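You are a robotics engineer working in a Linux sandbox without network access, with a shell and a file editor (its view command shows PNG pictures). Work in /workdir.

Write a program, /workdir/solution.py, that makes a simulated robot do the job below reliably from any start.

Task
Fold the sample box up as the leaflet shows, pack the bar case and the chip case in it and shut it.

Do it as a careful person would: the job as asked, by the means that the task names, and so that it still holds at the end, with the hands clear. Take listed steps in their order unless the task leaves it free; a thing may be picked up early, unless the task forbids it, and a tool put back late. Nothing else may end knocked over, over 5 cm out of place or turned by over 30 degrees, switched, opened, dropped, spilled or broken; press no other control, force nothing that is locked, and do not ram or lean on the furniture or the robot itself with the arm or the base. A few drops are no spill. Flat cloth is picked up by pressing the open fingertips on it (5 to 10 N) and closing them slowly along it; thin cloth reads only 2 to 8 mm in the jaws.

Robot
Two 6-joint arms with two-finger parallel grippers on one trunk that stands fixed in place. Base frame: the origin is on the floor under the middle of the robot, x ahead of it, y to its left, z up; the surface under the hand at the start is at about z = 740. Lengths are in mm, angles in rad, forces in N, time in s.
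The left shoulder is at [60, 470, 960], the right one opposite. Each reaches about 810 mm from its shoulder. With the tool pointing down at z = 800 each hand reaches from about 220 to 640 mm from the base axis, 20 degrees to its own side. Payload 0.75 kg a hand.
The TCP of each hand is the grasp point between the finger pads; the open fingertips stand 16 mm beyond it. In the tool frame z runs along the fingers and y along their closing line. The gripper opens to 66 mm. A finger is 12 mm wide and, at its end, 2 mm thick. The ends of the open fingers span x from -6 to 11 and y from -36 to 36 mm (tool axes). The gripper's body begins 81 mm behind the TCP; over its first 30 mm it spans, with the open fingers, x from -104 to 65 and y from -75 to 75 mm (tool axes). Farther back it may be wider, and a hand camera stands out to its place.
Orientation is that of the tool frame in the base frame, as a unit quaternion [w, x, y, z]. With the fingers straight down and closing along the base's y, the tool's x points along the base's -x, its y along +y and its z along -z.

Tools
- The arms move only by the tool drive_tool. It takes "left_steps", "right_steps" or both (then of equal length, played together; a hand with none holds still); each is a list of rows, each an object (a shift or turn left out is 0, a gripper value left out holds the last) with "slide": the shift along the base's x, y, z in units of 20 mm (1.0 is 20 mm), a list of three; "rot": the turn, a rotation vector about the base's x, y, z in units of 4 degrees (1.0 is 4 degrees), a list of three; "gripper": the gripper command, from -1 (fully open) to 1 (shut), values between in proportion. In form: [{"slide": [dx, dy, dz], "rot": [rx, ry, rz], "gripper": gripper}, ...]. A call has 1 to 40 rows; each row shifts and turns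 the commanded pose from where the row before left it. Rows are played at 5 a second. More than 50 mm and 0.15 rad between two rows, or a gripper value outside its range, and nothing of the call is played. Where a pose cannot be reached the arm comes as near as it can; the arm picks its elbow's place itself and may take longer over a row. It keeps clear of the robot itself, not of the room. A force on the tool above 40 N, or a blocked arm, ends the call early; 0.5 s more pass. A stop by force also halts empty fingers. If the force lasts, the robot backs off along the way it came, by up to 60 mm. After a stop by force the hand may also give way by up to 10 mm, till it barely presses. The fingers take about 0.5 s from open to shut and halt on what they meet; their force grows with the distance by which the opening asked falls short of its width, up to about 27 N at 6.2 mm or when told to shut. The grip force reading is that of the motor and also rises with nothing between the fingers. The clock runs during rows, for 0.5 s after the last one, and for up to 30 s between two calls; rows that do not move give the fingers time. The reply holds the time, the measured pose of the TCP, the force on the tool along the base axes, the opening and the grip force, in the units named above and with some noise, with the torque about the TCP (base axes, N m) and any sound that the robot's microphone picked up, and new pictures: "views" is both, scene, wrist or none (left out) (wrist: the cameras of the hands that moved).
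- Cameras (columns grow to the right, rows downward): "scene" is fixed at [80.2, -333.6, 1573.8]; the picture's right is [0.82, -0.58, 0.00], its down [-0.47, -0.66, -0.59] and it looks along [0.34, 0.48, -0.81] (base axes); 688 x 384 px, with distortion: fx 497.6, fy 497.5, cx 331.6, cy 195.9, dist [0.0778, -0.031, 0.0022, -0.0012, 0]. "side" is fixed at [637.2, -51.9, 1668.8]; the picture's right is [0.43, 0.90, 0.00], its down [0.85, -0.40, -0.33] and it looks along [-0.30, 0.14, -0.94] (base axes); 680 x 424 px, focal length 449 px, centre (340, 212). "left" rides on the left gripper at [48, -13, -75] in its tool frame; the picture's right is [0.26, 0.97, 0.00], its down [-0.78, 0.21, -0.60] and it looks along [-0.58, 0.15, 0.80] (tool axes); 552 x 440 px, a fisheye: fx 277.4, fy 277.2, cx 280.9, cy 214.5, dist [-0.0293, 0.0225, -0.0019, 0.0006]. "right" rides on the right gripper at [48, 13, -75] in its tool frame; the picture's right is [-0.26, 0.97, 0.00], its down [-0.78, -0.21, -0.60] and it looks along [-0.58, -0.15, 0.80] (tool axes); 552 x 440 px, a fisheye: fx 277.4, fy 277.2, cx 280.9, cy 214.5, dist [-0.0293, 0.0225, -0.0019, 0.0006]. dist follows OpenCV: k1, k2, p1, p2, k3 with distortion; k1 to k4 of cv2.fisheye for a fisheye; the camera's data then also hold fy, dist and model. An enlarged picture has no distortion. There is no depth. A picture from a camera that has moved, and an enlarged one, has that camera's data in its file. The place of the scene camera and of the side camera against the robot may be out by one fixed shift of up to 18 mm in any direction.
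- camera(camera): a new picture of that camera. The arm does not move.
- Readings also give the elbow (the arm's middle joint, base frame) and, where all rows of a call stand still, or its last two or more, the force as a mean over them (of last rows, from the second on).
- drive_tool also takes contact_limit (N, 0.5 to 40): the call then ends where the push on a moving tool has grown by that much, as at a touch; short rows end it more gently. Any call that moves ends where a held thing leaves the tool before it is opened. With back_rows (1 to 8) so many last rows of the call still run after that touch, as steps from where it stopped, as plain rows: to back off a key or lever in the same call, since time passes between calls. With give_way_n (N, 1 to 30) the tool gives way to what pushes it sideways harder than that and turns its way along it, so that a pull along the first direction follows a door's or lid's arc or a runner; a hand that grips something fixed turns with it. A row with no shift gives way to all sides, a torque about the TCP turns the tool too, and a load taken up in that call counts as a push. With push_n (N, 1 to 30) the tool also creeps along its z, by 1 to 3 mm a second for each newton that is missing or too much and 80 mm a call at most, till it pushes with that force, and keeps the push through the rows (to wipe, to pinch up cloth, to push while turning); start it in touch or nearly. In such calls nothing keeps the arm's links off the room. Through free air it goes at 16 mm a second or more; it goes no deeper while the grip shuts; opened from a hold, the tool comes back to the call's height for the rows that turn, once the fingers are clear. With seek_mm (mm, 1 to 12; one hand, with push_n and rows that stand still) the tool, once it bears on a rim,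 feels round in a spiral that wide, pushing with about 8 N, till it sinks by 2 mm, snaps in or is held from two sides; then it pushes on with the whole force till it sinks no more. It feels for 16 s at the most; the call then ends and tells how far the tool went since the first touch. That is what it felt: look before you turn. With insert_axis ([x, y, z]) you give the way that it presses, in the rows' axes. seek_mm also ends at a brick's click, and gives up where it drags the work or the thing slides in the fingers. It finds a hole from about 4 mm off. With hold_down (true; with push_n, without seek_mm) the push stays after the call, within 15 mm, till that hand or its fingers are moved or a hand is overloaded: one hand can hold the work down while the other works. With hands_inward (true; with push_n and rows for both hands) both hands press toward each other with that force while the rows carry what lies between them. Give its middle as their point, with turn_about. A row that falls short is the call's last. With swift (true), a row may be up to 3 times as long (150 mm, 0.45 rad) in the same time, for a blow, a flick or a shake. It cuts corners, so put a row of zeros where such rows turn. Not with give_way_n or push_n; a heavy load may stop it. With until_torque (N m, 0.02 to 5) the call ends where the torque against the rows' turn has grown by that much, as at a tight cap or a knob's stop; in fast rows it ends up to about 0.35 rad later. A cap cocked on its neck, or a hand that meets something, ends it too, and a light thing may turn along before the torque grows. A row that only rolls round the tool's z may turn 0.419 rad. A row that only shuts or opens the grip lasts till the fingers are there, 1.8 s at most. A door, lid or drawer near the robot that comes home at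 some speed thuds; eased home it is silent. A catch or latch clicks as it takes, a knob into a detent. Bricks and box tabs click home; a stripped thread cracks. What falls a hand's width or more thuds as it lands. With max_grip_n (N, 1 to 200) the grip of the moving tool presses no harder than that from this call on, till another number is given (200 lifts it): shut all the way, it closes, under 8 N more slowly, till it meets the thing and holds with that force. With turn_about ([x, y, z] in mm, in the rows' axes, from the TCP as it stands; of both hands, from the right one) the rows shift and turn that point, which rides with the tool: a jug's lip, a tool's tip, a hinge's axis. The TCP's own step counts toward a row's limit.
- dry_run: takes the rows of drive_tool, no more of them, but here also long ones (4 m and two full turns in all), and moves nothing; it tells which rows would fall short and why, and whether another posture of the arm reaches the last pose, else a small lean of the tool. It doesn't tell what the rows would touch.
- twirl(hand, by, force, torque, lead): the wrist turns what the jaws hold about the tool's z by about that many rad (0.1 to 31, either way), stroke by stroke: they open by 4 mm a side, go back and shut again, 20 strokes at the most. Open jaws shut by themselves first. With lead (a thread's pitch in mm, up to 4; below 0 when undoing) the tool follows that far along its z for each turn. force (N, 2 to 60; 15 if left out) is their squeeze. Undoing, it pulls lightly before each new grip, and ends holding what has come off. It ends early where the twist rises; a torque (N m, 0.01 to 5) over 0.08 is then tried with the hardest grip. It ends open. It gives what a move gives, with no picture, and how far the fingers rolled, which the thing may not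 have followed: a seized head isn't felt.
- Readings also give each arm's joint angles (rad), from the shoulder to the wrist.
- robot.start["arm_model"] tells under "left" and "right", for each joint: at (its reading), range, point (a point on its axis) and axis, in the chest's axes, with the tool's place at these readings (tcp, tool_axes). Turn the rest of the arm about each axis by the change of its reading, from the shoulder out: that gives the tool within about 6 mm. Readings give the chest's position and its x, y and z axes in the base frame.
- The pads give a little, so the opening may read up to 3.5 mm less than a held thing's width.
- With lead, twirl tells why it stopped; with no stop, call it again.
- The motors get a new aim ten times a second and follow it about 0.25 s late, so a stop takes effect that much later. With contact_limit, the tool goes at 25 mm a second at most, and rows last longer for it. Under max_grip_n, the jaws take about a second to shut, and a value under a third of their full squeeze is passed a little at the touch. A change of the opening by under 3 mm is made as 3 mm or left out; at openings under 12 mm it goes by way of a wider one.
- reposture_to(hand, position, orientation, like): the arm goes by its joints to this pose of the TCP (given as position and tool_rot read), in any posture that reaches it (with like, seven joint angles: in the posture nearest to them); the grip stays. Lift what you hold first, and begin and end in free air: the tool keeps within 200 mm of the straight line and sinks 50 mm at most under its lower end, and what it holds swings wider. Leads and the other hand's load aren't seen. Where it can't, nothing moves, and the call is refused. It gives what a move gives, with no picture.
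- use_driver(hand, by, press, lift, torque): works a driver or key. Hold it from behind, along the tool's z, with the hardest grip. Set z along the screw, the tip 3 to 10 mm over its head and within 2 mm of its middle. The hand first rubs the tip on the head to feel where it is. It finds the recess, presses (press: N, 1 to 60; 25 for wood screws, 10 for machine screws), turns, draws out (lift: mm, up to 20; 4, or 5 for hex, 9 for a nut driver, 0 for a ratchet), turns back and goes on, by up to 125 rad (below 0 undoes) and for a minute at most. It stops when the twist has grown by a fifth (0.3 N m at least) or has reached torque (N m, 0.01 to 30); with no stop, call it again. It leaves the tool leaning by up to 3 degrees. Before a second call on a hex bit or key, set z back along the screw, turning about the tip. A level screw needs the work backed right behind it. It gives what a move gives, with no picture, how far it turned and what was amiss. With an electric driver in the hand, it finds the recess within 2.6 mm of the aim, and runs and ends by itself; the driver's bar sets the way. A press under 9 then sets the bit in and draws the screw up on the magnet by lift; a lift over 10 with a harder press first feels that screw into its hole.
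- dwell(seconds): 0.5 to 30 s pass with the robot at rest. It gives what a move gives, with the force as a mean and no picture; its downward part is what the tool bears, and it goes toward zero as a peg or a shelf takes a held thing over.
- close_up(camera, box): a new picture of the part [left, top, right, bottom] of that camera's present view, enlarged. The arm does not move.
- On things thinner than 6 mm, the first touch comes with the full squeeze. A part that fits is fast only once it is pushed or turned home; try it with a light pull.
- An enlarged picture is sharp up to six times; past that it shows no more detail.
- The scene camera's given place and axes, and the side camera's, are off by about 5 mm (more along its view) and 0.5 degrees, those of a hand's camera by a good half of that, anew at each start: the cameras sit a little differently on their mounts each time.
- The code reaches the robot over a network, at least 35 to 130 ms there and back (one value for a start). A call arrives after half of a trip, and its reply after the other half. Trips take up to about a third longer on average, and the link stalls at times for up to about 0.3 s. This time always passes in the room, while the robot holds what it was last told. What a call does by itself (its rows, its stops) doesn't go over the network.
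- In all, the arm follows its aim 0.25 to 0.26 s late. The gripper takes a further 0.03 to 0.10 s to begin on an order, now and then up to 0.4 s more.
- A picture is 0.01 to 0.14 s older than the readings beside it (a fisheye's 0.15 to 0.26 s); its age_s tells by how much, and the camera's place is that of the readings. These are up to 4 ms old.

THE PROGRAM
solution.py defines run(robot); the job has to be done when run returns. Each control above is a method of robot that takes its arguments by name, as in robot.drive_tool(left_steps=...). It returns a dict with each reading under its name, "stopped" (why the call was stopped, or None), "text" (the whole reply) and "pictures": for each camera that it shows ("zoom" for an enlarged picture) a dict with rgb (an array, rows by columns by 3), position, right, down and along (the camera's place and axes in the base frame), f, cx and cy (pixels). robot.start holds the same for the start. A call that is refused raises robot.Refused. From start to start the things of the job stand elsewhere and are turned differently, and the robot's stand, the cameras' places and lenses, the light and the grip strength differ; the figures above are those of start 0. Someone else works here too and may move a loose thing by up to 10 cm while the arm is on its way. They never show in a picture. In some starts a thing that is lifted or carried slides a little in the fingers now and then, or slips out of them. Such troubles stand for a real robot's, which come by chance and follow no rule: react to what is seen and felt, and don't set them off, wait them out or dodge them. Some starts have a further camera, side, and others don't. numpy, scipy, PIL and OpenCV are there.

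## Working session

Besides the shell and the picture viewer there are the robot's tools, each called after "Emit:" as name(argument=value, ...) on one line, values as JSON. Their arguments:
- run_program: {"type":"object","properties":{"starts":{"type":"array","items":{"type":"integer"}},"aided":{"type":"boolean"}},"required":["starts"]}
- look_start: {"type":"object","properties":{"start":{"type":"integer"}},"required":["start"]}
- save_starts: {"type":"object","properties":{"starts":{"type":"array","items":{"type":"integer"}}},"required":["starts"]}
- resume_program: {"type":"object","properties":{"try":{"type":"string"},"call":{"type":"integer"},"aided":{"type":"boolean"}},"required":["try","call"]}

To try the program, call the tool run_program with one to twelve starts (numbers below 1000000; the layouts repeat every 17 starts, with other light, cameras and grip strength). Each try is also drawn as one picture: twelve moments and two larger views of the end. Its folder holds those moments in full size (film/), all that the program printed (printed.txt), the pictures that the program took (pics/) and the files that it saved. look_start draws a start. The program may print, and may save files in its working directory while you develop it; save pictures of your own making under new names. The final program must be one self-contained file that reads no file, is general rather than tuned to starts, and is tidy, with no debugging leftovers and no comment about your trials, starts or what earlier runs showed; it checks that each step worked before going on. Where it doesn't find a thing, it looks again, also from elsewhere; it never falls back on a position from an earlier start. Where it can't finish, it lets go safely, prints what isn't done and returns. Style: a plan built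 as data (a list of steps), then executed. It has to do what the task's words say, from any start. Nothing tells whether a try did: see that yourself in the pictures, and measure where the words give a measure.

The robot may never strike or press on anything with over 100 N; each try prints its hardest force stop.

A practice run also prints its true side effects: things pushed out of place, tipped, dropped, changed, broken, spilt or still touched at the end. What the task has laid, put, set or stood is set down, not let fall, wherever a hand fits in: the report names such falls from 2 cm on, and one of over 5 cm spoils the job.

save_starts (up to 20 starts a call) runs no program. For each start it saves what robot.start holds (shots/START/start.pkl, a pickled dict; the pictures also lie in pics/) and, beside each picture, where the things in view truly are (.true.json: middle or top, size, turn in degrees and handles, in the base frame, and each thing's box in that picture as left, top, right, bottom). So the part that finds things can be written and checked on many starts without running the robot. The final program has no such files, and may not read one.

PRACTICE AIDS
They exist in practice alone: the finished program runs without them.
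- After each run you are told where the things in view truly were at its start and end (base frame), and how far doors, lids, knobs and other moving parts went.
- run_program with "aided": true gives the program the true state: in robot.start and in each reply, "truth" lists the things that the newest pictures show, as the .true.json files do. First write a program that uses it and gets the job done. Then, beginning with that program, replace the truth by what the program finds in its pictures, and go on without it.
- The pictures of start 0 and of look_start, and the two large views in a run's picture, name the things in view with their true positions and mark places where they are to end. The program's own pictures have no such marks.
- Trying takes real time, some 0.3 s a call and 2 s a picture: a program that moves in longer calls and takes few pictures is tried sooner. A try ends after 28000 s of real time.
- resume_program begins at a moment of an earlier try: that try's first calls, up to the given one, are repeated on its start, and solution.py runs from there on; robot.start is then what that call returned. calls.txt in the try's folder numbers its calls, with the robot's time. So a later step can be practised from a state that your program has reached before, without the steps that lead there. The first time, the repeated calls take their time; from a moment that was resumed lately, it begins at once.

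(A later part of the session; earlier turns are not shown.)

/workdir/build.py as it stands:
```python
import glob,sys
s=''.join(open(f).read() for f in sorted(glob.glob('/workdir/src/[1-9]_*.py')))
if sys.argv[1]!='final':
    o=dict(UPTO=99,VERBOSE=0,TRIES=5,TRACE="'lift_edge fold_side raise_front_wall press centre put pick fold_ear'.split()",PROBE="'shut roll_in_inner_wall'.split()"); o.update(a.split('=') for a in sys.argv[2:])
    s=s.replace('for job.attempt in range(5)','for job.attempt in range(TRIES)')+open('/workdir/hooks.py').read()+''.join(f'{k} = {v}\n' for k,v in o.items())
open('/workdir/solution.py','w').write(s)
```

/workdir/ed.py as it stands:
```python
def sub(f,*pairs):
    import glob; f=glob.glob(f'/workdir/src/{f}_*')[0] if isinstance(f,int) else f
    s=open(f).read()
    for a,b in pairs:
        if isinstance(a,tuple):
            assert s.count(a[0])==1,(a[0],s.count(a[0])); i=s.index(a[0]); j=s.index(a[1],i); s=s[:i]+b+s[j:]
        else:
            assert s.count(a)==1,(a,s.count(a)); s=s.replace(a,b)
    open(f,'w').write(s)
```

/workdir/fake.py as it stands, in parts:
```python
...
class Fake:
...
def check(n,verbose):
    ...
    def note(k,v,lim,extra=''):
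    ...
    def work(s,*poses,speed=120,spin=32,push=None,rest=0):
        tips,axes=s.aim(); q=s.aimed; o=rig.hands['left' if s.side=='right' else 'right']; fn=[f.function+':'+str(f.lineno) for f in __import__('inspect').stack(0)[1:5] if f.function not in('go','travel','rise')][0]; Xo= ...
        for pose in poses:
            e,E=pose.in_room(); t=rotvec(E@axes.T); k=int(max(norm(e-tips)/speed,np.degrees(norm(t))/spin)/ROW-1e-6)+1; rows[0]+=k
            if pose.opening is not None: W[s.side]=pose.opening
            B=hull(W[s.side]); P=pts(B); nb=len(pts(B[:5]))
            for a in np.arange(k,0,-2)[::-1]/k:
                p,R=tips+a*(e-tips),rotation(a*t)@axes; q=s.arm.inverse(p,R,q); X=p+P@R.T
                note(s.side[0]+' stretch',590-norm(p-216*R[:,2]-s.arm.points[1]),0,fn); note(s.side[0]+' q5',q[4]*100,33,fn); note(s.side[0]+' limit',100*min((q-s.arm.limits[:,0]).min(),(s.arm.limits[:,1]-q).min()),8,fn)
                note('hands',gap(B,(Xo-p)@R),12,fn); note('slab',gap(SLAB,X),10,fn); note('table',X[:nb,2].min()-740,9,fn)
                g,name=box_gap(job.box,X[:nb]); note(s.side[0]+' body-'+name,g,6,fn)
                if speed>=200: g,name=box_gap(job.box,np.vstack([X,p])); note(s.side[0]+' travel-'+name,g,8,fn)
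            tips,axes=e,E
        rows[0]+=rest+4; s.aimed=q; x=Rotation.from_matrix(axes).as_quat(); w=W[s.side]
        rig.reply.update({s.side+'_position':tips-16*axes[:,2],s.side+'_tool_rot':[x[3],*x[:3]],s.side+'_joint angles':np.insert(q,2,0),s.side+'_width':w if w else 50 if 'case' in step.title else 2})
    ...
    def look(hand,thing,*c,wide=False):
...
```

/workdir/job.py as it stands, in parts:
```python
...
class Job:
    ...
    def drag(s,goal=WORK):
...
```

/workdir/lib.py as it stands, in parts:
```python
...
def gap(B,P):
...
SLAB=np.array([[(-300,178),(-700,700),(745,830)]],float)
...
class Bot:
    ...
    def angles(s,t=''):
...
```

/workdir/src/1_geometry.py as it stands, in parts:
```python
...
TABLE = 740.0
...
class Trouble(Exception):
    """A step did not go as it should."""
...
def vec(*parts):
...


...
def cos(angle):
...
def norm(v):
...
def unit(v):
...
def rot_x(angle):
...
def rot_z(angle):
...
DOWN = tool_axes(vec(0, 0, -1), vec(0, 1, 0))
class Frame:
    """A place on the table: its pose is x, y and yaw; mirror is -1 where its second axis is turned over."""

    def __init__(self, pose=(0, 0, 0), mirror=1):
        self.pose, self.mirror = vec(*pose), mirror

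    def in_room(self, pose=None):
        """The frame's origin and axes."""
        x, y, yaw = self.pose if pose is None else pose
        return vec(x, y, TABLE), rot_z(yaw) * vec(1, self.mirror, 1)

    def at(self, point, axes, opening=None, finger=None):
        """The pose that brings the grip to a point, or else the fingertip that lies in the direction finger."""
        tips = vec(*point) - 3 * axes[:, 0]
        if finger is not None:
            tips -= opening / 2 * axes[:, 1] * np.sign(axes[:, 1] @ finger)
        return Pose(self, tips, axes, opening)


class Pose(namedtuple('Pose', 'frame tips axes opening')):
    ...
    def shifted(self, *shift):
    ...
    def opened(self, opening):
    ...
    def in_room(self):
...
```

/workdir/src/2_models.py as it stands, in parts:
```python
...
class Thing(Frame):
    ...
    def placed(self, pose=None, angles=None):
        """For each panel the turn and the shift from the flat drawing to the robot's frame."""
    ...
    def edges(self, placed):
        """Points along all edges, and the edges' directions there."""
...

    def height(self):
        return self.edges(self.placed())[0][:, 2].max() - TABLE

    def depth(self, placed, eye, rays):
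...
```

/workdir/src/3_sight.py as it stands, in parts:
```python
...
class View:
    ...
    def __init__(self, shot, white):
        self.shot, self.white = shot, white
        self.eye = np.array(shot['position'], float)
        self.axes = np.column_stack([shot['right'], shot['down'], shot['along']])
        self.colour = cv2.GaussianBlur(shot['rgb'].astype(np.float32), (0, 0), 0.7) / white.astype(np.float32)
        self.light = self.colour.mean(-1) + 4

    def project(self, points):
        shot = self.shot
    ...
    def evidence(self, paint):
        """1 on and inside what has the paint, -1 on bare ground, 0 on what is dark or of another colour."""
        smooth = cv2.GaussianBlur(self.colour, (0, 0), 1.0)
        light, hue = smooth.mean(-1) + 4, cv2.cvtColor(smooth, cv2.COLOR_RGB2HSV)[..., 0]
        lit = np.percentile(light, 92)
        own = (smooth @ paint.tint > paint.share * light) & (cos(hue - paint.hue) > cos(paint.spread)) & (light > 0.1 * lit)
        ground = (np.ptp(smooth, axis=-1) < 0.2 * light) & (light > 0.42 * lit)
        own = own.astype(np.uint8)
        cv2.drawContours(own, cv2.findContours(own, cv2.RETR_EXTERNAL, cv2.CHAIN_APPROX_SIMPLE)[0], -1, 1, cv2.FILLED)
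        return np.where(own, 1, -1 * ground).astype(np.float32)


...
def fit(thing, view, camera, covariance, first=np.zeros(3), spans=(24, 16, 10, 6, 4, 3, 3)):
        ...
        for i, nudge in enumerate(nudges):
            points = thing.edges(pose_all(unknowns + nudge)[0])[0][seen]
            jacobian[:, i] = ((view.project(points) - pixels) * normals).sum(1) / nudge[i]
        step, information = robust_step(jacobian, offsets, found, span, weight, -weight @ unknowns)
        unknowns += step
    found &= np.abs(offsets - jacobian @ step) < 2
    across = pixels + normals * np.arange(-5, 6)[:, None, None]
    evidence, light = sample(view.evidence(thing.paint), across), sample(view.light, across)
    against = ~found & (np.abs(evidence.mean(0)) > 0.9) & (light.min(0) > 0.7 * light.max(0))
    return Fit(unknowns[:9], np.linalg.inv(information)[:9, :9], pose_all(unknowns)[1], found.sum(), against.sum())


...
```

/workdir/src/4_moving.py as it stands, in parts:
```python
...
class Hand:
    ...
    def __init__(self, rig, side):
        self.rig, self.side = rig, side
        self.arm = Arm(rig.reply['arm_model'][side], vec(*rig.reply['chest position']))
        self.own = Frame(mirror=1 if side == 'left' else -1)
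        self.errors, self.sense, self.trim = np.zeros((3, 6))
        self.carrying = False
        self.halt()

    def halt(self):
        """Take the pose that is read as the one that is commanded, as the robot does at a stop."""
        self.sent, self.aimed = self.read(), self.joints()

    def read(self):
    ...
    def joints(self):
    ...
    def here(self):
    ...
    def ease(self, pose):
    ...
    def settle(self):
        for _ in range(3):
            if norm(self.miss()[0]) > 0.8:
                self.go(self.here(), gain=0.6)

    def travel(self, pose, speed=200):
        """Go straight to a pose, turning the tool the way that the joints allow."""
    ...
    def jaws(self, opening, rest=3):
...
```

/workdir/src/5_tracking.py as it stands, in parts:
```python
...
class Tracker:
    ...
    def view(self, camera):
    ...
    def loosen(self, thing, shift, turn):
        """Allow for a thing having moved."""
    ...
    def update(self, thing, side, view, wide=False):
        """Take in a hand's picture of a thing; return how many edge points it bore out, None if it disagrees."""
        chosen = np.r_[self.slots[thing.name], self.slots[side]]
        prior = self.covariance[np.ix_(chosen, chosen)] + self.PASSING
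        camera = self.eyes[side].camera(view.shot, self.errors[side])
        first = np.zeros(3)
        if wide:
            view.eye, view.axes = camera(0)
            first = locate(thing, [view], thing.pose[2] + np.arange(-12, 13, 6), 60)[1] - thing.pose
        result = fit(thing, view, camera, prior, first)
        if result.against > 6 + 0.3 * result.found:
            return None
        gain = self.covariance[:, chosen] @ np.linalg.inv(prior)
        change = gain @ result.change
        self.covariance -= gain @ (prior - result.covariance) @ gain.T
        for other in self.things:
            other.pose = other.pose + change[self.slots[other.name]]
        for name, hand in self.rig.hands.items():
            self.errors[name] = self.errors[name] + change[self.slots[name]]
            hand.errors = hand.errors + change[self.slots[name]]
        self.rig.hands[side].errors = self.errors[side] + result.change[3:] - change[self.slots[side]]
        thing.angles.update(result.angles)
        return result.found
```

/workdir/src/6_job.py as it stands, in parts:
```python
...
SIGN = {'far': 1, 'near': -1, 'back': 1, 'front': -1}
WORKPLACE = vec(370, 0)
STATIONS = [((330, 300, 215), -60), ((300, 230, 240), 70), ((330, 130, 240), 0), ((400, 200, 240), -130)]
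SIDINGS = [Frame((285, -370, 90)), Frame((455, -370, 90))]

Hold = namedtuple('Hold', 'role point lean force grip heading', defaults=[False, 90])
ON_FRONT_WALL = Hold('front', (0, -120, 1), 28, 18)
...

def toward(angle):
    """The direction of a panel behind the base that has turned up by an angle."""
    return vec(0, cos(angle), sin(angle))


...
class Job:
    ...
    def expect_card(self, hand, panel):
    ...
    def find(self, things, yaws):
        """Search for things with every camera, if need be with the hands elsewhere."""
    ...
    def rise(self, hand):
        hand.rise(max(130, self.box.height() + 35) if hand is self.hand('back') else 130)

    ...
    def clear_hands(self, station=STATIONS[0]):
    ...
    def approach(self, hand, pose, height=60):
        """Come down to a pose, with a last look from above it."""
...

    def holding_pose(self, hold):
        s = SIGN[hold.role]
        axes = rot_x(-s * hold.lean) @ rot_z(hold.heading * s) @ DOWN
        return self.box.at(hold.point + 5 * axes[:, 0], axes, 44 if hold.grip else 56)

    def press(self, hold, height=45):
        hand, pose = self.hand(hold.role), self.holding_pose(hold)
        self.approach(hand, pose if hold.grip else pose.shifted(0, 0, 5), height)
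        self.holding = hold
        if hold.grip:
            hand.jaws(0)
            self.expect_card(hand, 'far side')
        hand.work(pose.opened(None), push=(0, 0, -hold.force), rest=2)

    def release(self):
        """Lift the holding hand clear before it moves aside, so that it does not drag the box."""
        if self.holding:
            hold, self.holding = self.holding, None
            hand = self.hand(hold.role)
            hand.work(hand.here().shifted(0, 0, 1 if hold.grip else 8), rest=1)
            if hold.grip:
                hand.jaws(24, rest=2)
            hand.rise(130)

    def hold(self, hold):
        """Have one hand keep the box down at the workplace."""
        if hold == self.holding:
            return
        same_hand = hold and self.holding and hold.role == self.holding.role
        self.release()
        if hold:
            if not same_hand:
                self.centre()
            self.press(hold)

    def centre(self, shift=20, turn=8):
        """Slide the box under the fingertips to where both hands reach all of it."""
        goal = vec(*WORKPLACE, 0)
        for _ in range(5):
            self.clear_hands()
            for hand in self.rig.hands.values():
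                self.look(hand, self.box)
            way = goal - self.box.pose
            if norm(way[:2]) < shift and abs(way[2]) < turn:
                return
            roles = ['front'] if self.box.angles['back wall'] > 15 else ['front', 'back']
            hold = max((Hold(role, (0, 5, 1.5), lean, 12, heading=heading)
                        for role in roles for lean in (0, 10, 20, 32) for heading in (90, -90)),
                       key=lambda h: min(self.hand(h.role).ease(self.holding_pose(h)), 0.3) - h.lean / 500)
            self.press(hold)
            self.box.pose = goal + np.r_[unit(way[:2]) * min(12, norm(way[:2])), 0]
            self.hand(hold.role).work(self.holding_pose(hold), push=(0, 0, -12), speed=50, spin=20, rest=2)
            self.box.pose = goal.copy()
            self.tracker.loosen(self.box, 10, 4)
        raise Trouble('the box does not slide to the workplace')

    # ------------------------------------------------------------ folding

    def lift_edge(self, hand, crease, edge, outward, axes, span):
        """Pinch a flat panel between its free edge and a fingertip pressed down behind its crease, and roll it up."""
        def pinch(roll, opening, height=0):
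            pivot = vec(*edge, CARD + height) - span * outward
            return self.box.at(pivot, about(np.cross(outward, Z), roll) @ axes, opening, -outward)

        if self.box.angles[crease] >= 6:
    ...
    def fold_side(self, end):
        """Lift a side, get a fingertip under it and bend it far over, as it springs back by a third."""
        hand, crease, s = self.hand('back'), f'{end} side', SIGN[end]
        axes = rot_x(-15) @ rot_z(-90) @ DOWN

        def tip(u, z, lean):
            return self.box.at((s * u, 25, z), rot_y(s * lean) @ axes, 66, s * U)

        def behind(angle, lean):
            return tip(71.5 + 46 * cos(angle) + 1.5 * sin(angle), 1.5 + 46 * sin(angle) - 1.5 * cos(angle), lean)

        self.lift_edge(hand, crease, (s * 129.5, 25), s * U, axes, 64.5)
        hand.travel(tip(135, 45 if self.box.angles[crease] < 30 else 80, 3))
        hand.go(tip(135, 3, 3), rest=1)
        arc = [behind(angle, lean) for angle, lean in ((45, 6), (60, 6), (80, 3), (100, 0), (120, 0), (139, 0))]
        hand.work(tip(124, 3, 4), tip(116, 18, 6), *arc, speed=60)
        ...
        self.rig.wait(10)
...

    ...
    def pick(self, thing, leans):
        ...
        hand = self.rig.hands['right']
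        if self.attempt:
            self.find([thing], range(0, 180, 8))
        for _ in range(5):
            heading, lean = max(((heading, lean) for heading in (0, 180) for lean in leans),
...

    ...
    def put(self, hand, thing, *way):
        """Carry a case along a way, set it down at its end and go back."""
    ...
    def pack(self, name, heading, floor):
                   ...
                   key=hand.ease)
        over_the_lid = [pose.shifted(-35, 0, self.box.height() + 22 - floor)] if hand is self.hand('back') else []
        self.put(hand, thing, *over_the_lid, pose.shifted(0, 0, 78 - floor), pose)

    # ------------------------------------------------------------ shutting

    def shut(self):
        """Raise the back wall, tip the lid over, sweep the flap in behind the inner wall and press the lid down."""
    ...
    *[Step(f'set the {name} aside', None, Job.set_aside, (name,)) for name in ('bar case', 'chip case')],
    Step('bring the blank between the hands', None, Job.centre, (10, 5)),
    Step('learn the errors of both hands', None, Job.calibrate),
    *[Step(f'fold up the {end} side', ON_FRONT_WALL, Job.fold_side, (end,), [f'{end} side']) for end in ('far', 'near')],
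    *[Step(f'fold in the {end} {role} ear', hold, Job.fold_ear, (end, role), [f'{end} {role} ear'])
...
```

```bash
cd /workdir; python3 - <<'E'
from ed import sub
sub(1,('''    """A place on the table: its pose is x, y and yaw; mirror is -1 where its second axis is turned over."""

    def __init__(self, pose=(0, 0, 0), mirror=1):
        self.pose, self.mirror = vec(*pose), mirror
''','''    """A level place: its pose is x, y and yaw; mirror is -1 where its second axis is turned over."""

    def __init__(self, pose=(0, 0, 0), mirror=1):
        self.pose, self.mirror, self.level = vec(*pose), mirror, TABLE
'''),("return vec(x, y, TABLE), rot_z","return vec(x, y, self.level), rot_z"))
sub(2,('''    def height(self):
        return self.edges(self.placed())[0][:, 2].max() - TABLE
''','''    def extent(self):
        """How far the thing reaches beyond its origin along the robot's axes."""
        return self.edges(self.placed())[0].max(0) - self.in_room()[0]
'''))
sub(3,("        self.light = self.colour.mean(-1) + 4\n","        self.light = self.colour.mean(-1) + 4\n        self.lit = np.percentile(self.light, 92)\n"),
("        lit = np.percentile(light, 92)\n",""),
("""        own = (smooth @ paint.tint > paint.share * light) & (cos(hue - paint.hue) > cos(paint.spread)) & (light > 0.1 * lit)
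""","""        own = (smooth @ paint.tint > paint.share * light) & (cos(hue - paint.hue) > cos(paint.spread))
"""),("(light > 0.42 * lit)\n        own = own.astype(np.uint8)","(light > 0.42 * self.lit)\n        own = np.uint8(own & (light > 0.1 * self.lit))"),
("(light.min(0) > 0.7 * light.max(0))","(light.min(0) > np.maximum(0.7 * light.max(0), 0.25 * view.lit))"))
sub(4,("""        self.errors, self.sense, self.trim = np.zeros((3, 6))
""","""        self.errors, self.sense = np.zeros((2, 6))
"""),("self.sent, self.aimed = self.read(), self.joints()","self.sent, self.aimed, self.trim = self.read(), self.joints(), np.zeros(6)"),
("""                self.halt()
                raise Trouble(f'the {self.side} hand fell short')""","""                self.sent, self.aimed = sent[done], self.joints()
                raise Trouble(f'the {self.side} hand fell short')"""))
sub(5,("""        if result.against > 6 + 0.3 * result.found:
            return None
""","""        surprise = np.abs(result.change) / np.sqrt(np.diag(prior))
        if result.against > 8 + 0.2 * result.found or surprise[:3].max() > 4:
            return None
"""))
sub(6,("WORKPLACE = vec(370, 0)\n","""WORKPLACE = 370                             # x of the box's base, midway between the hands
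FOR_SIDE = {'near': 381, 'far': 367}        # its x while a side is folded: clear of the robot and of the leaflet
"""),
(("Hold = namedtuple","def toward"),'''Hold = namedtuple('Hold', 'role point lean force opening heading twist', defaults=[56, 90, 0])
ON_FRONT_WALL = Hold('front', (0, -120, 1), 28, 18)
ON_BACK_WALL = Hold('back', (0, 100, 1), 28, 18)
BY_FAR_SIDE = Hold('back', (72, 20, 41), 30, 16, 44)
IN_BASE = Hold('front', (0, 0, 1), 22, 18)
OVER_INNER_WALL = Hold('front', (0, -48, 61), 55, 16)
ON_WALL_TOP = Hold('front', (0, -51, 61), 62, 14)


'''),
("self.box.height() + 35","self.box.extent()[2] + 35"),("self.box.height() + 22","self.box.extent()[2] + 22"),
(("    def holding_pose","    def hold(self"),'''    def holding_pose(self, hold):
        s = SIGN[hold.role]
        axes = rot_z(hold.twist) @ rot_x(-s * hold.lean) @ rot_z(hold.heading * s) @ DOWN
        return self.box.at(hold.point + 5 * axes[:, 0] * np.sign(axes[2, 0]), axes, hold.opening)

    def press(self, hold):
        hand, pose = self.hand(hold.role), self.holding_pose(hold)
        self.approach(hand, pose if hold == BY_FAR_SIDE else pose.shifted(0, 0, 5), 45)
        self.holding = hold
        if hold == BY_FAR_SIDE:
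            hand.jaws(0)
            self.expect_card(hand, 'far side')
        hand.work(pose.opened(None), push=-hold.force * Z, rest=2)

    def release(self):
        """Lift the holding hand clear before it moves aside, so that it does not drag the box."""
        if self.holding:
            hold, self.holding = self.holding, None
            hand = self.hand(hold.role)
            hand.work(hand.here().shifted(0, 0, 1 if hold == BY_FAR_SIDE else 8), rest=1)
            if hold == BY_FAR_SIDE:
                hand.jaws(24, rest=2)
            hand.rise(130)

'''),
(("    def centre(self","    # ------------------------------------------------------------ folding"),'''    def drag(self, *shifts):
        """Lead the holding fingers through shifts along the table; the box goes with them."""
        hand, force = self.hand(self.holding.role), self.holding.force
        poses = [hand.here().shifted(*shift, 0) for shift in shifts]
        hand.work(*poses, push=force * np.r_[0.5 * unit(shifts[-1]), -1], speed=50, rest=1)
        hand.work(poses[-1], push=-force * Z, rest=2)
        self.tracker.loosen(self.box, 8, 3)

    def slide(self, place):
        self.drag(place - self.box.pose[:2])
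        self.box.pose[:2] = place

    def straighten(self):
        """Pin the base with one hand while the other draws the blank's farther end round."""
        yaw = self.box.pose[2]
        twist = -self.box.mirror * yaw
        role, other = ('back', 'front') if twist > 0 else ('front', 'back')
        pin = Hold(other, (0, 0, 1), 25, 8, 12, twist=twist)
        self.press(pin)
        self.press(Hold(role, (0, SIGN[role] * 140, 1), 25, 18, 12, twist=twist))
        spoke = self.box.in_room()[1] @ self.holding.point
        self.drag(*[(rot_z(-share * yaw) @ spoke - spoke)[:2] for share in (0.25, 0.5, 0.75, 1)])
        self.box.pose[2] = 0
        self.release()
        self.holding = pin

    def centre(self, x=WORKPLACE, slack=20, skew=10):
        """Slide and turn the box to where both hands reach all of it, keeping it from swinging out to the leaflet."""
        for turn in range(7):
            self.clear_hands()
            for hand in self.rig.hands.values():
                self.look(hand, self.box, wide=turn and hand.side == 'left')
            crooked = abs(self.box.pose[2]) > skew and self.box.angles['front wall'] < 15
            place = vec(min(x, 510 - self.box.extent()[0]) if crooked else x, 0)
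            if norm(place - self.box.pose[:2]) > (25 if crooked else slack):
                roles = ['front'] if self.box.angles['back wall'] > 15 else ['front', 'back']
                holds = [Hold(role, (0, 5, 1), lean, 12, 12, twist=-self.box.mirror * self.box.pose[2])
                         for role in roles for lean in (10, 20, 32)]
                self.press(max(holds, key=lambda h: min(self.hand(h.role).ease(self.holding_pose(h)), 0.3) - h.lean / 500))
                self.slide(place)
            elif crooked:
                self.straighten()
            else:
                return
        raise Trouble('the box does not come to the workplace')

'''),
("""        self.lift_edge(hand, crease, (s * 129.5, 25)""","""        for _ in range(3):
            if abs(self.box.pose[0] - FOR_SIDE[end]) > 6:
                self.slide(vec(FOR_SIDE[end], self.box.pose[1]))
                self.look(self.hand('front'), self.box)
        self.lift_edge(hand, crease, (s * 129.5, 25)"""),
("Job.centre, (10, 5))","Job.centre, (FOR_SIDE['near'] - 3, 14, 5))"),
("[f'{end} side']) for end in ('far', 'near')]","[f'{end} side']) for end in ('near', 'far')]"),
("""        if self.attempt:
            self.find([thing], range(0, 180, 8))""","""        if self.attempt:
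            thing.level = TABLE
            self.find([thing], range(0, 180, 8))"""),
("""        self.put(hand, thing, *over_the_lid, pose.shifted(0, 0, 78 - floor), pose)
""","""        self.put(hand, thing, *over_the_lid, pose.shifted(0, 0, 78 - floor), pose)
        thing.pose, thing.level = self.box.pose + vec(0, 0, heading), TABLE + floor
        if self.look(hand, thing, wide=True) < 20 or norm((thing.pose - self.box.pose)[:2]) > 25:
            raise Trouble(f'the {name} does not lie in the box')
"""))
sub('fake.py',("note('slab',gap(SLAB,X),10,fn)","note('slab',gap(SLAB,X-vec(0,0,18*(push is not None))),14,fn); note('leaflet',(np.where(X[:,1]>60,528,560)+.3*(X[:,2]-740)-X[:,0]).min(),15 if i>3 else -999,fn)"))
sub('build.py',("press centre put","press drag put"))
E
python3 fake.py 99 13 15; python3 fake.py 4 0 1 2 3 4 5 6 7 8 9 10 11 12 14 16
```

```text
13 0 find the blank t=30
13 1 set the bar case aside t=52
13 2 set the chip case aside t=72
13 3 bring the blank between the hands t=99
13 4 learn the errors of both hands t=144
13 5 fold up the near side t=191
13 6 fold up the far side t=230 | leaflet -1 fold_side:1024
13 7 fold in the near back ear t=263
13 8 fold in the far back ear t=291
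13 9 fold in the far front ear t=341
13 10 fold in the near front ear t=370 | hands 7 fold_ear:1048
13 11 raise the front wall t=411 | r body-far side 0 lift_edge:1002
13 12 roll in the inner wall t=440 | r body-near tab -0 roll_in_inner_wall:1094 | r body-far tab 1 roll_in_inner_wall:1091 | r body-inner wall -1 roll_in_inner_wall:1091 | hands 9 roll_in_inner_wall:1091
13 13 seat the tabs t=467
13 14 raise the back wall t=530
13 15 fold in the far wing t=578 | leaflet -19 fold_wing:1182 | l body-flap -1 fold_wing:1185
13 16 fold in the near wing t=625 | l body-flap 1 fold_wing:1188
13 17 fold in the flap t=659
13 18 pack the chip case t=692
13 19 pack the bar case t=718
13 20 shut the box t=795 | l body-flap -1 shut:1325 | l body-lid -1 shut:1324
15 0 find the blank t=30
15 1 set the bar case aside t=50
15 2 set the chip case aside t=77
15 3 bring the blank between the hands t=169
15 4 learn the errors of both hands t=214
15 5 fold up the near side t=261
15 6 fold up the far side t=300
15 7 fold in the near back ear t=333
15 8 fold in the far back ear t=361
15 9 fold in the far front ear t=412
15 10 fold in the near front ear t=440 | hands 7 fold_ear:1048
15 11 raise the front wall t=482 | l body-far side 0 lift_edge:1002
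15 12 roll in the inner wall t=510 | l body-far tab 1 roll_in_inner_wall:1091 | l body-near tab -0 roll_in_inner_wall:1094 | l body-inner wall -1 roll_in_inner_wall:1091 | hands 9 roll_in_inner_wall:1091
15 13 seat the tabs t=537
15 14 raise the back wall t=600
15 15 fold in the far wing t=647 | r body-flap -1 fold_wing:1185
15 16 fold in the near wing t=695 | r body-flap 1 fold_wing:1188
15 17 fold in the flap t=728
15 18 pack the chip case t=766
15 19 pack the bar case t=796
15 20 shut the box t=873 | r body-flap -1 shut:1325 | r body-lid -1 shut:1324
0 1 set the bar case aside t=48 | slab 8 jaws:652
   draw nearer
9 3 bring the blank between the hands t=157 | slab 9 approach:904
   draw nearer
```

```bash
cd /workdir; python3 build.py dev VERBOSE=1 TRIES=3 PROBE="['shut']" && python3 -c "import ast;ast.parse(open('solution.py').read())"
```

```text
(no output)
```

Emit:
run_program(starts=[17,20,21,22,23,25,26,27,32,33], aided=true)

```text
start 17: the program ran to its end; ended at 1140 s after 600 calls; force stops 3, the hardest at 40 N; side effects: sample box inner is still touched; sample box right side is still touched; picture: runs/056_start17/film.png
truly, at the start (base frame, mm): sample box middle [482.0, 92.0, 741.0], turned -8.0 degrees; bar case middle [266.0, -41.0, 748.0], turned -122.0 degrees; sample box inside top [483.0, 94.0, 743.0], turned -8.0 degrees; chip case middle [425.0, -170.0, 748.0], turned -157.0 degrees; sample box left side middle [383.0, 106.0, 741.0], turned to -0.0 degrees (shut 90.0, open 0.0); sample box left back ear middle [394.0, 188.0, 741.0], turned to 0.0 degrees (shut 90.0, open 0.0); sample box left front ear middle [371.0, 24.0, 741.0], turned to -0.0 degrees (shut 90.0, open 0.0); sample box inner wall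 middle [462.0, -57.0, 741.0], turned to -0.0 degrees (shut 90.0, open 0.0); sample box wall top middle [466.0, -25.0, 741.0], turned to -0.0 degrees (shut 90.0, open 0.0); sample box back wall middle [494.0, 177.0, 741.0], turned to -0.0 degrees (shut 90.0, open 0.0); sample box left lid wing middle [420.0, 271.0, 741.0], turned to 0.0 degrees (shut 90.0, open 0.0); sample box front wall middle [471.0, 7.0, 741.0], turned to -0.0 degrees (shut 90.0, open 0.0); sample box lid middle [505.0, 257.0, 741.0], turned to -0.0 degrees (shut 90.0, open 0.0); sample box right side middle [582.0, 78.0, 741.0], turned to -0.0 degrees (shut 90.0, open 0.0); sample box right back ear middle [593.0, 160.0, 741.0], turned to 0.0 degrees (shut 90.0, open 0.0); sample box right front ear middle [571.0, -4.0, 741.0], turned to -0.0 degrees (shut 90.0, open 0.0)
truly, at the end (base frame, mm): sample box middle [358.0, 9.0, 741.0], turned 0.0 degrees; bar case middle [288.0, -369.0, 748.0], turned -90.0 degrees; sample box inside top [358.0, 11.0, 743.0], turned 0.0 degrees; chip case middle [457.0, -372.0, 748.0], turned 90.0 degrees; sample box inner wall middle [357.0, -26.0, 798.0], turned to 35.4 degrees (shut 90.0, open 0.0); sample box right side middle [429.0, 9.0, 771.0], turned to 90.9 degrees (shut 90.0, open 0.0); sample box right back ear middle [400.0, 62.0, 770.0], turned to 91.1 degrees (shut 90.0, open 0.0); sample box wall top middle [357.0, -58.0, 800.0], turned to 74.1 degrees (shut 90.0, open 0.0); sample box left front ear middle [313.0, -29.0, 770.0], turned to 119.4 degrees (shut 90.0, open 0.0); sample box front wall middle [357.0, -54.0, 770.0], turned to 76.8 degrees (shut 90.0, open 0.0); sample box right front ear middle [399.0, -45.0, 770.0], turned to 89.2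 degrees (shut 90.0, open 0.0); sample box left side middle [287.0, 9.0, 771.0], turned to 91.9 degrees (shut 90.0, open 0.0); sample box left back ear middle [317.0, 62.0, 769.0], turned to 91.0 degrees (shut 90.0, open 0.0); sample box back wall middle [358.0, 95.0, 742.0], turned to 0.1 degrees (shut 90.0, open 0.0); sample box right lid wing middle [446.0, 177.0, 742.0], turned to 0.6 degrees (shut 90.0, open 0.0); sample box lid middle [359.0, 175.0, 742.0], turned to -0.1 degrees (shut 90.0, open 0.0)
truly, parts that move: sample box left side turns from 90 (shut) to 0 (open) degrees: -0 at the start, -0 to 148.9 on the way, 91.9 at the end; sample box left back ear turns from 90 (shut) to 0 (open) degrees: 0 at the start, -28.7 to 153.5 on the way, 91 at the end; sample box left front ear turns from 90 (shut) to 0 (open) degrees: -0 at the start, -28.4 to 153.7 on the way, 119.4 at the end; sample box inner wall turns from 90 (shut) to 0 (open) degrees: -0 at the start, -0 to 100 on the way, 35.4 at the end; sample box wall top turns from 90 (shut) to 0 (open) degrees: -0 at the start, -0.8 to 97.8 on the way, 74.1 at the end; sample box back wall turns from 90 (shut) to 0 (open) degrees: -0 at the start, -0.6 to 0.2 on the way, 0.1 at the end; sample box left lid wing turns from 90 (shut) to 0 (open) degrees: 0 at the start, 0 to 0.8 on the way, 0.5 at the end; sample box front wall turns from 90 (shut) to 0 (open) degrees: -0 at the start, -2.2 to 90.5 on the way, 76.8 at the end
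bring the blank between the hands: the box does not come to the workplace
bring the blank between the hands: stopped in row 3 (left hand): the force on the tool passed its limit at 40 
roll in the inner wall: the front wall stands at 51 degrees
roll in the inner wall: stopped in row 6 (right hand): the force on the tool passed its limit at 40 N (the rea
roll in the inner wall: stopped in row 7 (right hand): the force on the tool passed its limit at 40 N (the rea
Not done: roll in the inner wall

start 20: the program ran to its end; ended at 221 s after 142 calls; force stops 2, the hardest at 40 N; side effects: sample box is still touched; picture: runs/056_start20/film.png
truly, at the start (base frame, mm): sample box middle [309.0, 235.0, 741.0], turned 37.0 degrees; bar case middle [381.0, -103.0, 748.0], turned -110.0 degrees; sample box inside top [308.0, 237.0, 743.0], turned 37.0 degrees; chip case middle [494.0, 5.0, 748.0], turned 81.0 degrees; sample box right side middle [389.0, 296.0, 741.0], turned to -0.0 degrees (shut 90.0, open 0.0); sample box right back ear middle [339.0, 362.0, 741.0], turned to 0.0 degrees (shut 90.0, open 0.0); sample box left front ear middle [278.0, 109.0, 741.0], turned to -0.0 degrees (shut 90.0, open 0.0); sample box back wall middle [257.0, 304.0, 741.0], turned to -0.0 degrees (shut 90.0, open 0.0); sample box right front ear middle [439.0, 229.0, 741.0], turned to -0.0 degrees (shut 90.0, open 0.0); sample box right lid wing middle [277.0, 423.0, 741.0], turned to 0.0 degrees (shut 90.0, open 0.0); sample box front wall middle [360.0, 167.0, 741.0], turned to -0.0 degrees (shut 90.0, open 0.0); sample box inner wall middle [399.0, 115.0, 741.0], turned to -0.0 degrees (shut 90.0, open 0.0); sample box lid middle [209.0,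 368.0, 741.0], turned to -0.0 degrees (shut 90.0, open 0.0); sample box wall top middle [380.0, 141.0, 741.0], turned to -0.0 degrees (shut 90.0, open 0.0); sample box left side middle [228.0, 175.0, 741.0], turned to -0.0 degrees (shut 90.0, open 0.0); sample box left back ear middle [179.0, 241.0, 741.0], turned to 0.0 degrees (shut 90.0, open 0.0)
truly, at the end (base frame, mm): sample box middle [333.0, 17.0, 741.0], turned 29.0 degrees; bar case middle [277.0, -371.0, 748.0], turned 91.0 degrees; sample box inside top [332.0, 18.0, 743.0], turned 29.0 degrees; chip case middle [452.0, -369.0, 748.0], turned 90.0 degrees; sample box left front ear middle [285.0, -105.0, 741.0], turned to -0.0 degrees (shut 90.0, open 0.0); sample box back wall middle [291.0, 91.0, 742.0], turned to 0.1 degrees (shut 90.0, open 0.0); sample box wall top middle [390.0, -86.0, 742.0], turned to -0.3 degrees (shut 90.0, open 0.0); sample box inner wall middle [406.0, -114.0, 742.0], turned to 0.4 degrees (shut 90.0, open 0.0); sample box front wall middle [375.0, -58.0, 742.0], turned to 0.0 degrees (shut 90.0, open 0.0); sample box right side middle [420.0, 66.0, 742.0], turned to 0.2 degrees (shut 90.0, open 0.0); sample box left side middle [245.0, -33.0, 742.0], turned to 0.0 degrees (shut 90.0, open 0.0); sample box right back ear middle [380.0, 138.0, 742.0], turned to 0.2 degrees (shut 90.0, open 0.0); sample box right front ear middle [461.0, -6.0, 742.0], turned to 0.0 degrees (shut 90.0, open 0.0); sample box left back ear middle [204.0, 40.0, 742.0], turned to 0.3 degrees (shut 90.0, open 0.0); sample box lid middle [251.0, 162.0, 742.0], turned to -0.1 degrees (shut 90.0, open 0.0); sample box right lid wing middle [326.0, 207.0, 742.0], turned to 0.3 degrees (shut 90.0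, open 0.0)
truly, parts that move: sample box right side turns from 90 (shut) to 0 (open) degrees: -0 at the start, -0 to 0.2 on the way, 0.2 at the end; sample box right back ear turns from 90 (shut) to 0 (open) degrees: 0 at the start, 0 to 0.2 on the way, 0.2 at the end; sample box left front ear turns from 90 (shut) to 0 (open) degrees: -0 at the start, -0.1 to 0.1 on the way, -0 at the end; sample box back wall turns from 90 (shut) to 0 (open) degrees: -0 at the start, -0 to 0.1 on the way, 0.1 at the end; sample box right front ear turns from 90 (shut) to 0 (open) degrees: -0 at the start, -0 to -0 on the way, 0 at the end; sample box right lid wing turns from 90 (shut) to 0 (open) degrees: 0 at the start, 0 to 0.3 on the way, 0.3 at the end; sample box front wall turns from 90 (shut) to 0 (open) degrees: -0 at the start, -0 to 0.1 on the way, 0 at the end; sample box inner wall turns from 90 (shut) to 0 (open) degrees: -0 at the start, -0 to 0.6 on the way, 0.4 at the end
bring the blank between the hands: stopped in row 3 (left hand): the force on the tool passed its limit at 40 
bring the blank between the hands: the sample box is not as it was
bring the blank between the hands: stopped in row 3 (right hand): the force on the tool passed its limit at 40
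Not done: bring the blank between the hands

start 21: the program ran to its end; ended at 463 s after 281 calls; force stops 1, the hardest at 40 N; side effects: sample box is still touched; sample box inner is still touched; picture: runs/056_start21/film.png
truly, at the start (base frame, mm): sample box middle [351.0, 203.0, 741.0], turned 45.0 degrees; bar case middle [333.0, -92.0, 748.0], turned 66.0 degrees; sample box inside top [350.0, 204.0, 743.0], turned 45.0 degrees; chip case middle [450.0, -86.0, 748.0], turned 143.0 degrees; sample box back wall middle [291.0, 263.0, 741.0], turned to -0.0 degrees (shut 90.0, open 0.0); sample box right side middle [423.0, 274.0, 741.0], turned to -0.0 degrees (shut 90.0, open 0.0); sample box front wall middle [412.0, 142.0, 741.0], turned to -0.0 degrees (shut 90.0, open 0.0); sample box right back ear middle [364.0, 332.0, 741.0], turned to 0.0 degrees (shut 90.0, open 0.0); sample box left side middle [280.0, 132.0, 741.0], turned to -0.0 degrees (shut 90.0, open 0.0); sample box right front ear middle [481.0, 215.0, 741.0], turned to -0.0 degrees (shut 90.0, open 0.0); sample box wall top middle [435.0, 119.0, 741.0], turned to -0.0 degrees (shut 90.0, open 0.0); sample box left back ear middle [222.0, 190.0, 741.0], turned to 0.0 degrees (shut 90.0, open 0.0); sample box left front ear middle [338.0, 73.0, 741.0], turned to -0.0 degrees (shut 90.0, open 0.0); sample box lid middle [234.0, 320.0, 741.0], turned to -0.0 degrees (shut 90.0, open 0.0); sample box inner wall middle [457.0, 96.0, 741.0], turned to -0.0 degrees (shut 90.0, open 0.0); sample box right lid wing middle [294.0, 384.0, 741.0], turned to 0.0 degrees (shut 90.0, open 0.0)
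truly, at the end (base frame, mm): sample box middle [344.0, 3.0, 741.0], turned 18.0 degrees; bar case middle [284.0, -373.0, 748.0], turned 89.0 degrees; sample box inside top [344.0, 5.0, 743.0], turned 18.0 degrees; chip case middle [452.0, -373.0, 748.0], turned -91.0 degrees; sample box inner wall middle [389.0, -140.0, 741.0], turned to 0.6 degrees (shut 90.0, open 0.0); sample box wall top middle [380.0, -110.0, 741.0], turned to -0.6 degrees (shut 90.0, open 0.0); sample box front wall middle [370.0, -79.0, 742.0], turned to 0.0 degrees (shut 90.0, open 0.0); sample box left front ear middle [273.0, -106.0, 742.0], turned to 0.2 degrees (shut 90.0, open 0.0); sample box back wall middle [318.0, 85.0, 741.0], turned to 0.0 degrees (shut 90.0, open 0.0); sample box right side middle [440.0, 33.0, 742.0], turned to 0.3 degrees (shut 90.0, open 0.0); sample box left side middle [248.0, -27.0, 742.0], turned to 0.2 degrees (shut 90.0, open 0.0); sample box right back ear middle [415.0, 112.0, 742.0], turned to 0.3 degrees (shut 90.0, open 0.0); sample box left back ear middle [223.0, 51.0, 742.0], turned to 0.3 degrees (shut 90.0, open 0.0); sample box right front ear middle [465.0, -45.0, 742.0], turned to 0.3 degrees (shut 90.0, open 0.0); sample box lid middle [294.0, 162.0, 742.0], turned to -0.0 degrees (shut 90.0, open 0.0); sample box right lid wing middle [376.0, 190.0, 742.0], turned to 0.0 degrees (shut 90.0, open 0.0)
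truly, parts that move: sample box back wall turns from 90 (shut) to 0 (open) degrees: -0 at the start, -0 to 0.1 on the way, 0 at the end; sample box right side turns from 90 (shut) to 0 (open) degrees: -0 at the start, -0 to 0.3 on the way, 0.3 at the end; sample box front wall turns from 90 (shut) to 0 (open) degrees: -0 at the start, -0.1 to 0.3 on the way, 0 at the end; sample box right back ear turns from 90 (shut) to 0 (open) degrees: 0 at the start, 0 to 0.4 on the way, 0.3 at the end; sample box left side turns from 90 (shut) to 0 (open) degrees: -0 at the start, -0 to 0.3 on the way, 0.2 at the end; sample box right front ear turns from 90 (shut) to 0 (open) degrees: -0 at the start, -0 to 0.3 on the way, 0.3 at the end; sample box wall top turns from 90 (shut) to 0 (open) degrees: -0 at the start, -0.6 to -0 on the way, -0.6 at the end; sample box left back ear turns from 90 (shut) to 0 (open) degrees: 0 at the start, 0 to 0.4 on the way, 0.3 at the end
bring the blank between the hands: the sample box is not as it was
bring the blank between the hands: the sample box is not as it was
bring the blank between the hands: stopped in row 3 (right hand): the force on the tool passed its limit at 40
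Not done: bring the blank between the hands

start 22: the program ran to its end; ended at 49 s after 38 calls; force stops 1, the hardest at 40 N; side effects: prep packing supply1 is still touched; picture: runs/056_start22/film.png
truly, at the start (base frame, mm): sample box middle [378.0, 77.0, 741.0], turned 33.0 degrees; bar case middle [264.0, -126.0, 748.0], turned 172.0 degrees; sample box inside top [377.0, 78.0, 743.0], turned 33.0 degrees; chip case middle [366.0, -234.0, 748.0], turned -71.0 degrees; sample box back wall middle [331.0, 149.0, 741.0], turned to -0.0 degrees (shut 90.0, open 0.0); sample box left side middle [294.0, 22.0, 741.0], turned to -0.0 degrees (shut 90.0, open 0.0); sample box left back ear middle [249.0, 91.0, 741.0], turned to 0.0 degrees (shut 90.0, open 0.0); sample box front wall middle [425.0, 5.0, 741.0], turned to -0.0 degrees (shut 90.0, open 0.0); sample box left front ear middle [339.0, -47.0, 741.0], turned to -0.0 degrees (shut 90.0, open 0.0); sample box right side middle [462.0, 132.0, 741.0], turned to -0.0 degrees (shut 90.0, open 0.0); sample box wall top middle [442.0, -22.0, 741.0], turned to -0.0 degrees (shut 90.0, open 0.0); sample box right back ear middle [417.0, 201.0, 741.0], turned to 0.0 degrees (shut 90.0, open 0.0); sample box lid middle [287.0, 216.0, 741.0], turned to -0.0 degrees (shut 90.0, open 0.0); sample box right front ear middle [507.0, 62.0, 741.0], turned to -0.0 degrees (shut 90.0, open 0.0); sample box left lid wing middle [213.0, 171.0, 741.0], turned to 0.0 degrees (shut 90.0, open 0.0); sample box inner wall middle [460.0, -49.0, 741.0], turned to -0.0 degrees (shut 90.0, open 0.0)
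truly, at the end (base frame, mm): sample box middle [378.0, 77.0, 741.0], turned 33.0 degrees; bar case middle [264.0, -126.0, 748.0], turned 172.0 degrees; sample box inside top [377.0, 78.0, 743.0], turned 33.0 degrees; chip case middle [366.0, -234.0, 748.0], turned -71.0 degrees; film roll middle [818.0, -481.0, 818.0], turned -81.0 degrees; tag roll middle [778.0, -290.0, 760.0], turned -105.0 degrees; sample box right lid wing middle [359.0, 266.0, 741.0], turned to 0.0 degrees (shut 90.0, open 0.0); sample box lid flap middle [246.0, 280.0, 741.0], turned to -0.0 degrees (shut 90.0, open 0.0); sample box lid middle [287.0, 216.0, 741.0], turned to -0.0 degrees (shut 90.0, open 0.0); sample box right back ear middle [417.0, 201.0, 741.0], turned to 0.0 degrees (shut 90.0, open 0.0); sample box back wall middle [331.0, 149.0, 741.0], turned to -0.0 degrees (shut 90.0, open 0.0); sample box left lid wing middle [213.0, 171.0, 741.0], turned to 0.0 degrees (shut 90.0, open 0.0); sample box right side middle [462.0, 132.0, 741.0], turned to -0.0 degrees (shut 90.0, open 0.0); sample box left back ear middle [249.0, 91.0, 741.0], turned to 0.0 degrees (shut 90.0, open 0.0); sample box left side middle [294.0, 22.0, 741.0], turned to -0.0 degrees (shut 90.0, open 0.0); sample box right front ear middle [507.0, 62.0, 741.0], turned to -0.0 degrees (shut 90.0, open 0.0)
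truly, parts that move: sample box back wall turns from 90 (shut) to 0 (open) degrees: -0 at the start, -0 to -0 on the way, -0 at the end; sample box left side turns from 90 (shut) to 0 (open) degrees: -0 at the start, -0 to -0 on the way, -0 at the end; sample box left back ear turns from 90 (shut) to 0 (open) degrees: 0 at the start, 0 to 0 on the way, 0 at the end; sample box front wall turns from 90 (shut) to 0 (open) degrees: -0 at the start, -0 to -0 on the way, -0 at the end; sample box left front ear turns from 90 (shut) to 0 (open) degrees: -0 at the start, -0 to -0 on the way, -0 at the end; sample box right side turns from 90 (shut) to 0 (open) degrees: -0 at the start, -0 to -0 on the way, -0 at the end; sample box wall top turns from 90 (shut) to 0 (open) degrees: -0 at the start, -0 to -0 on the way, -0 at the end; sample box right back ear turns from 90 (shut) to 0 (open) degrees: 0 at the start, 0 to 0 on the way, 0 at the end
set the bar case aside: the bar case is not as it was
set the bar case aside: the bar case is not as it was
set the bar case aside: stopped in row 2 (right hand): the force on the tool passed its limit at 40 N (the rea
Not done: set the bar case aside

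start 23: the program ran to its end; ended at 396 s after 244 calls; force stops 3, the hardest at 40 N; side effects: sample box is still touched; sample box inner is still touched; picture: runs/056_start23/film.png
truly, at the start (base frame, mm): sample box middle [306.0, 83.0, 741.0], turned 29.0 degrees; bar case middle [277.0, -234.0, 748.0], turned 40.0 degrees; sample box inside top [305.0, 85.0, 743.0], turned 29.0 degrees; chip case middle [403.0, -196.0, 748.0], turned 48.0 degrees; sample box inner wall middle [380.0, -47.0, 741.0], turned to -0.0 degrees (shut 90.0, open 0.0); sample box wall top middle [364.0, -19.0, 741.0], turned to -0.0 degrees (shut 90.0, open 0.0); sample box left front ear middle [259.0, -38.0, 741.0], turned to -0.0 degrees (shut 90.0, open 0.0); sample box front wall middle [348.0, 9.0, 741.0], turned to -0.0 degrees (shut 90.0, open 0.0); sample box right front ear middle [434.0, 61.0, 741.0], turned to -0.0 degrees (shut 90.0, open 0.0); sample box left side middle [219.0, 34.0, 741.0], turned to -0.0 degrees (shut 90.0, open 0.0); sample box back wall middle [264.0, 158.0, 741.0], turned to -0.0 degrees (shut 90.0, open 0.0); sample box left back ear middle [178.0, 106.0, 741.0], turned to 0.0 degrees (shut 90.0, open 0.0); sample box right side middle [394.0, 133.0, 741.0], turned to -0.0 degrees (shut 90.0, open 0.0); sample box right back ear middle [353.0, 205.0, 741.0], turned to 0.0 degrees (shut 90.0, open 0.0); sample box lid middle [224.0, 228.0, 741.0], turned to -0.0 degrees (shut 90.0, open 0.0); sample box left lid wing middle [147.0, 188.0, 741.0], turned to 0.0 degrees (shut 90.0, open 0.0)
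truly, at the end (base frame, mm): sample box middle [337.0, 1.0, 741.0], turned 16.0 degrees; bar case middle [283.0, -365.0, 748.0], turned 90.0 degrees; sample box inside top [336.0, 2.0, 743.0], turned 16.0 degrees; chip case middle [453.0, -365.0, 748.0], turned 89.0 degrees; sample box inner wall middle [377.0, -144.0, 741.0], turned to 0.6 degrees (shut 90.0, open 0.0); sample box wall top middle [369.0, -113.0, 741.0], turned to -0.5 degrees (shut 90.0, open 0.0); sample box front wall middle [360.0, -82.0, 742.0], turned to -0.0 degrees (shut 90.0, open 0.0); sample box left front ear middle [262.0, -106.0, 742.0], turned to 0.3 degrees (shut 90.0, open 0.0); sample box back wall middle [314.0, 83.0, 741.0], turned to 0.0 degrees (shut 90.0, open 0.0); sample box right side middle [434.0, 28.0, 742.0], turned to 0.2 degrees (shut 90.0, open 0.0); sample box left side middle [240.0, -27.0, 742.0], turned to 0.3 degrees (shut 90.0, open 0.0); sample box right back ear middle [411.0, 107.0, 742.0], turned to 0.2 degrees (shut 90.0, open 0.0); sample box right front ear middle [456.0, -52.0, 742.0], turned to 0.3 degrees (shut 90.0, open 0.0); sample box left back ear middle [218.0, 53.0, 742.0], turned to 0.2 degrees (shut 90.0, open 0.0); sample box lid middle [292.0, 161.0, 742.0], turned to -0.0 degrees (shut 90.0, open 0.0); sample box right lid wing middle [375.0, 187.0, 742.0], turned to 0.0 degrees (shut 90.0, open 0.0)
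truly, parts that move: sample box inner wall turns from 90 (shut) to 0 (open) degrees: -0 at the start, -0 to 0.7 on the way, 0.6 at the end; sample box wall top turns from 90 (shut) to 0 (open) degrees: -0 at the start, -0.7 to -0 on the way, -0.5 at the end; sample box left front ear turns from 90 (shut) to 0 (open) degrees: -0 at the start, -0 to 0.3 on the way, 0.3 at the end; sample box front wall turns from 90 (shut) to 0 (open) degrees: -0 at the start, -0.1 to 0.2 on the way, -0 at the end; sample box right front ear turns from 90 (shut) to 0 (open) degrees: -0 at the start, -0 to 0.3 on the way, 0.3 at the end; sample box left side turns from 90 (shut) to 0 (open) degrees: -0 at the start, -0 to 0.3 on the way, 0.3 at the end; sample box back wall turns from 90 (shut) to 0 (open) degrees: -0 at the start, -0 to 0.1 on the way, 0 at the end; sample box left back ear turns from 90 (shut) to 0 (open) degrees: 0 at the start, 0 to 0.3 on the way, 0.2 at the end
bring the blank between the hands: stopped in row 2 (right hand): the force on the tool passed its limit at 40
bring the blank between the hands: stopped in row 1 (right hand): the force on the tool passed its limit at 40
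bring the blank between the hands: stopped in row 3 (right hand): the force on the tool passed its limit at 40
Not done: bring the blank between the hands

start 25: the program ran to its end; ended at 360 s after 200 calls; force stops 3, the hardest at 40 N; side effects: sample box is still touched; sample box lid is still touched; picture: runs/056_start25/film.png
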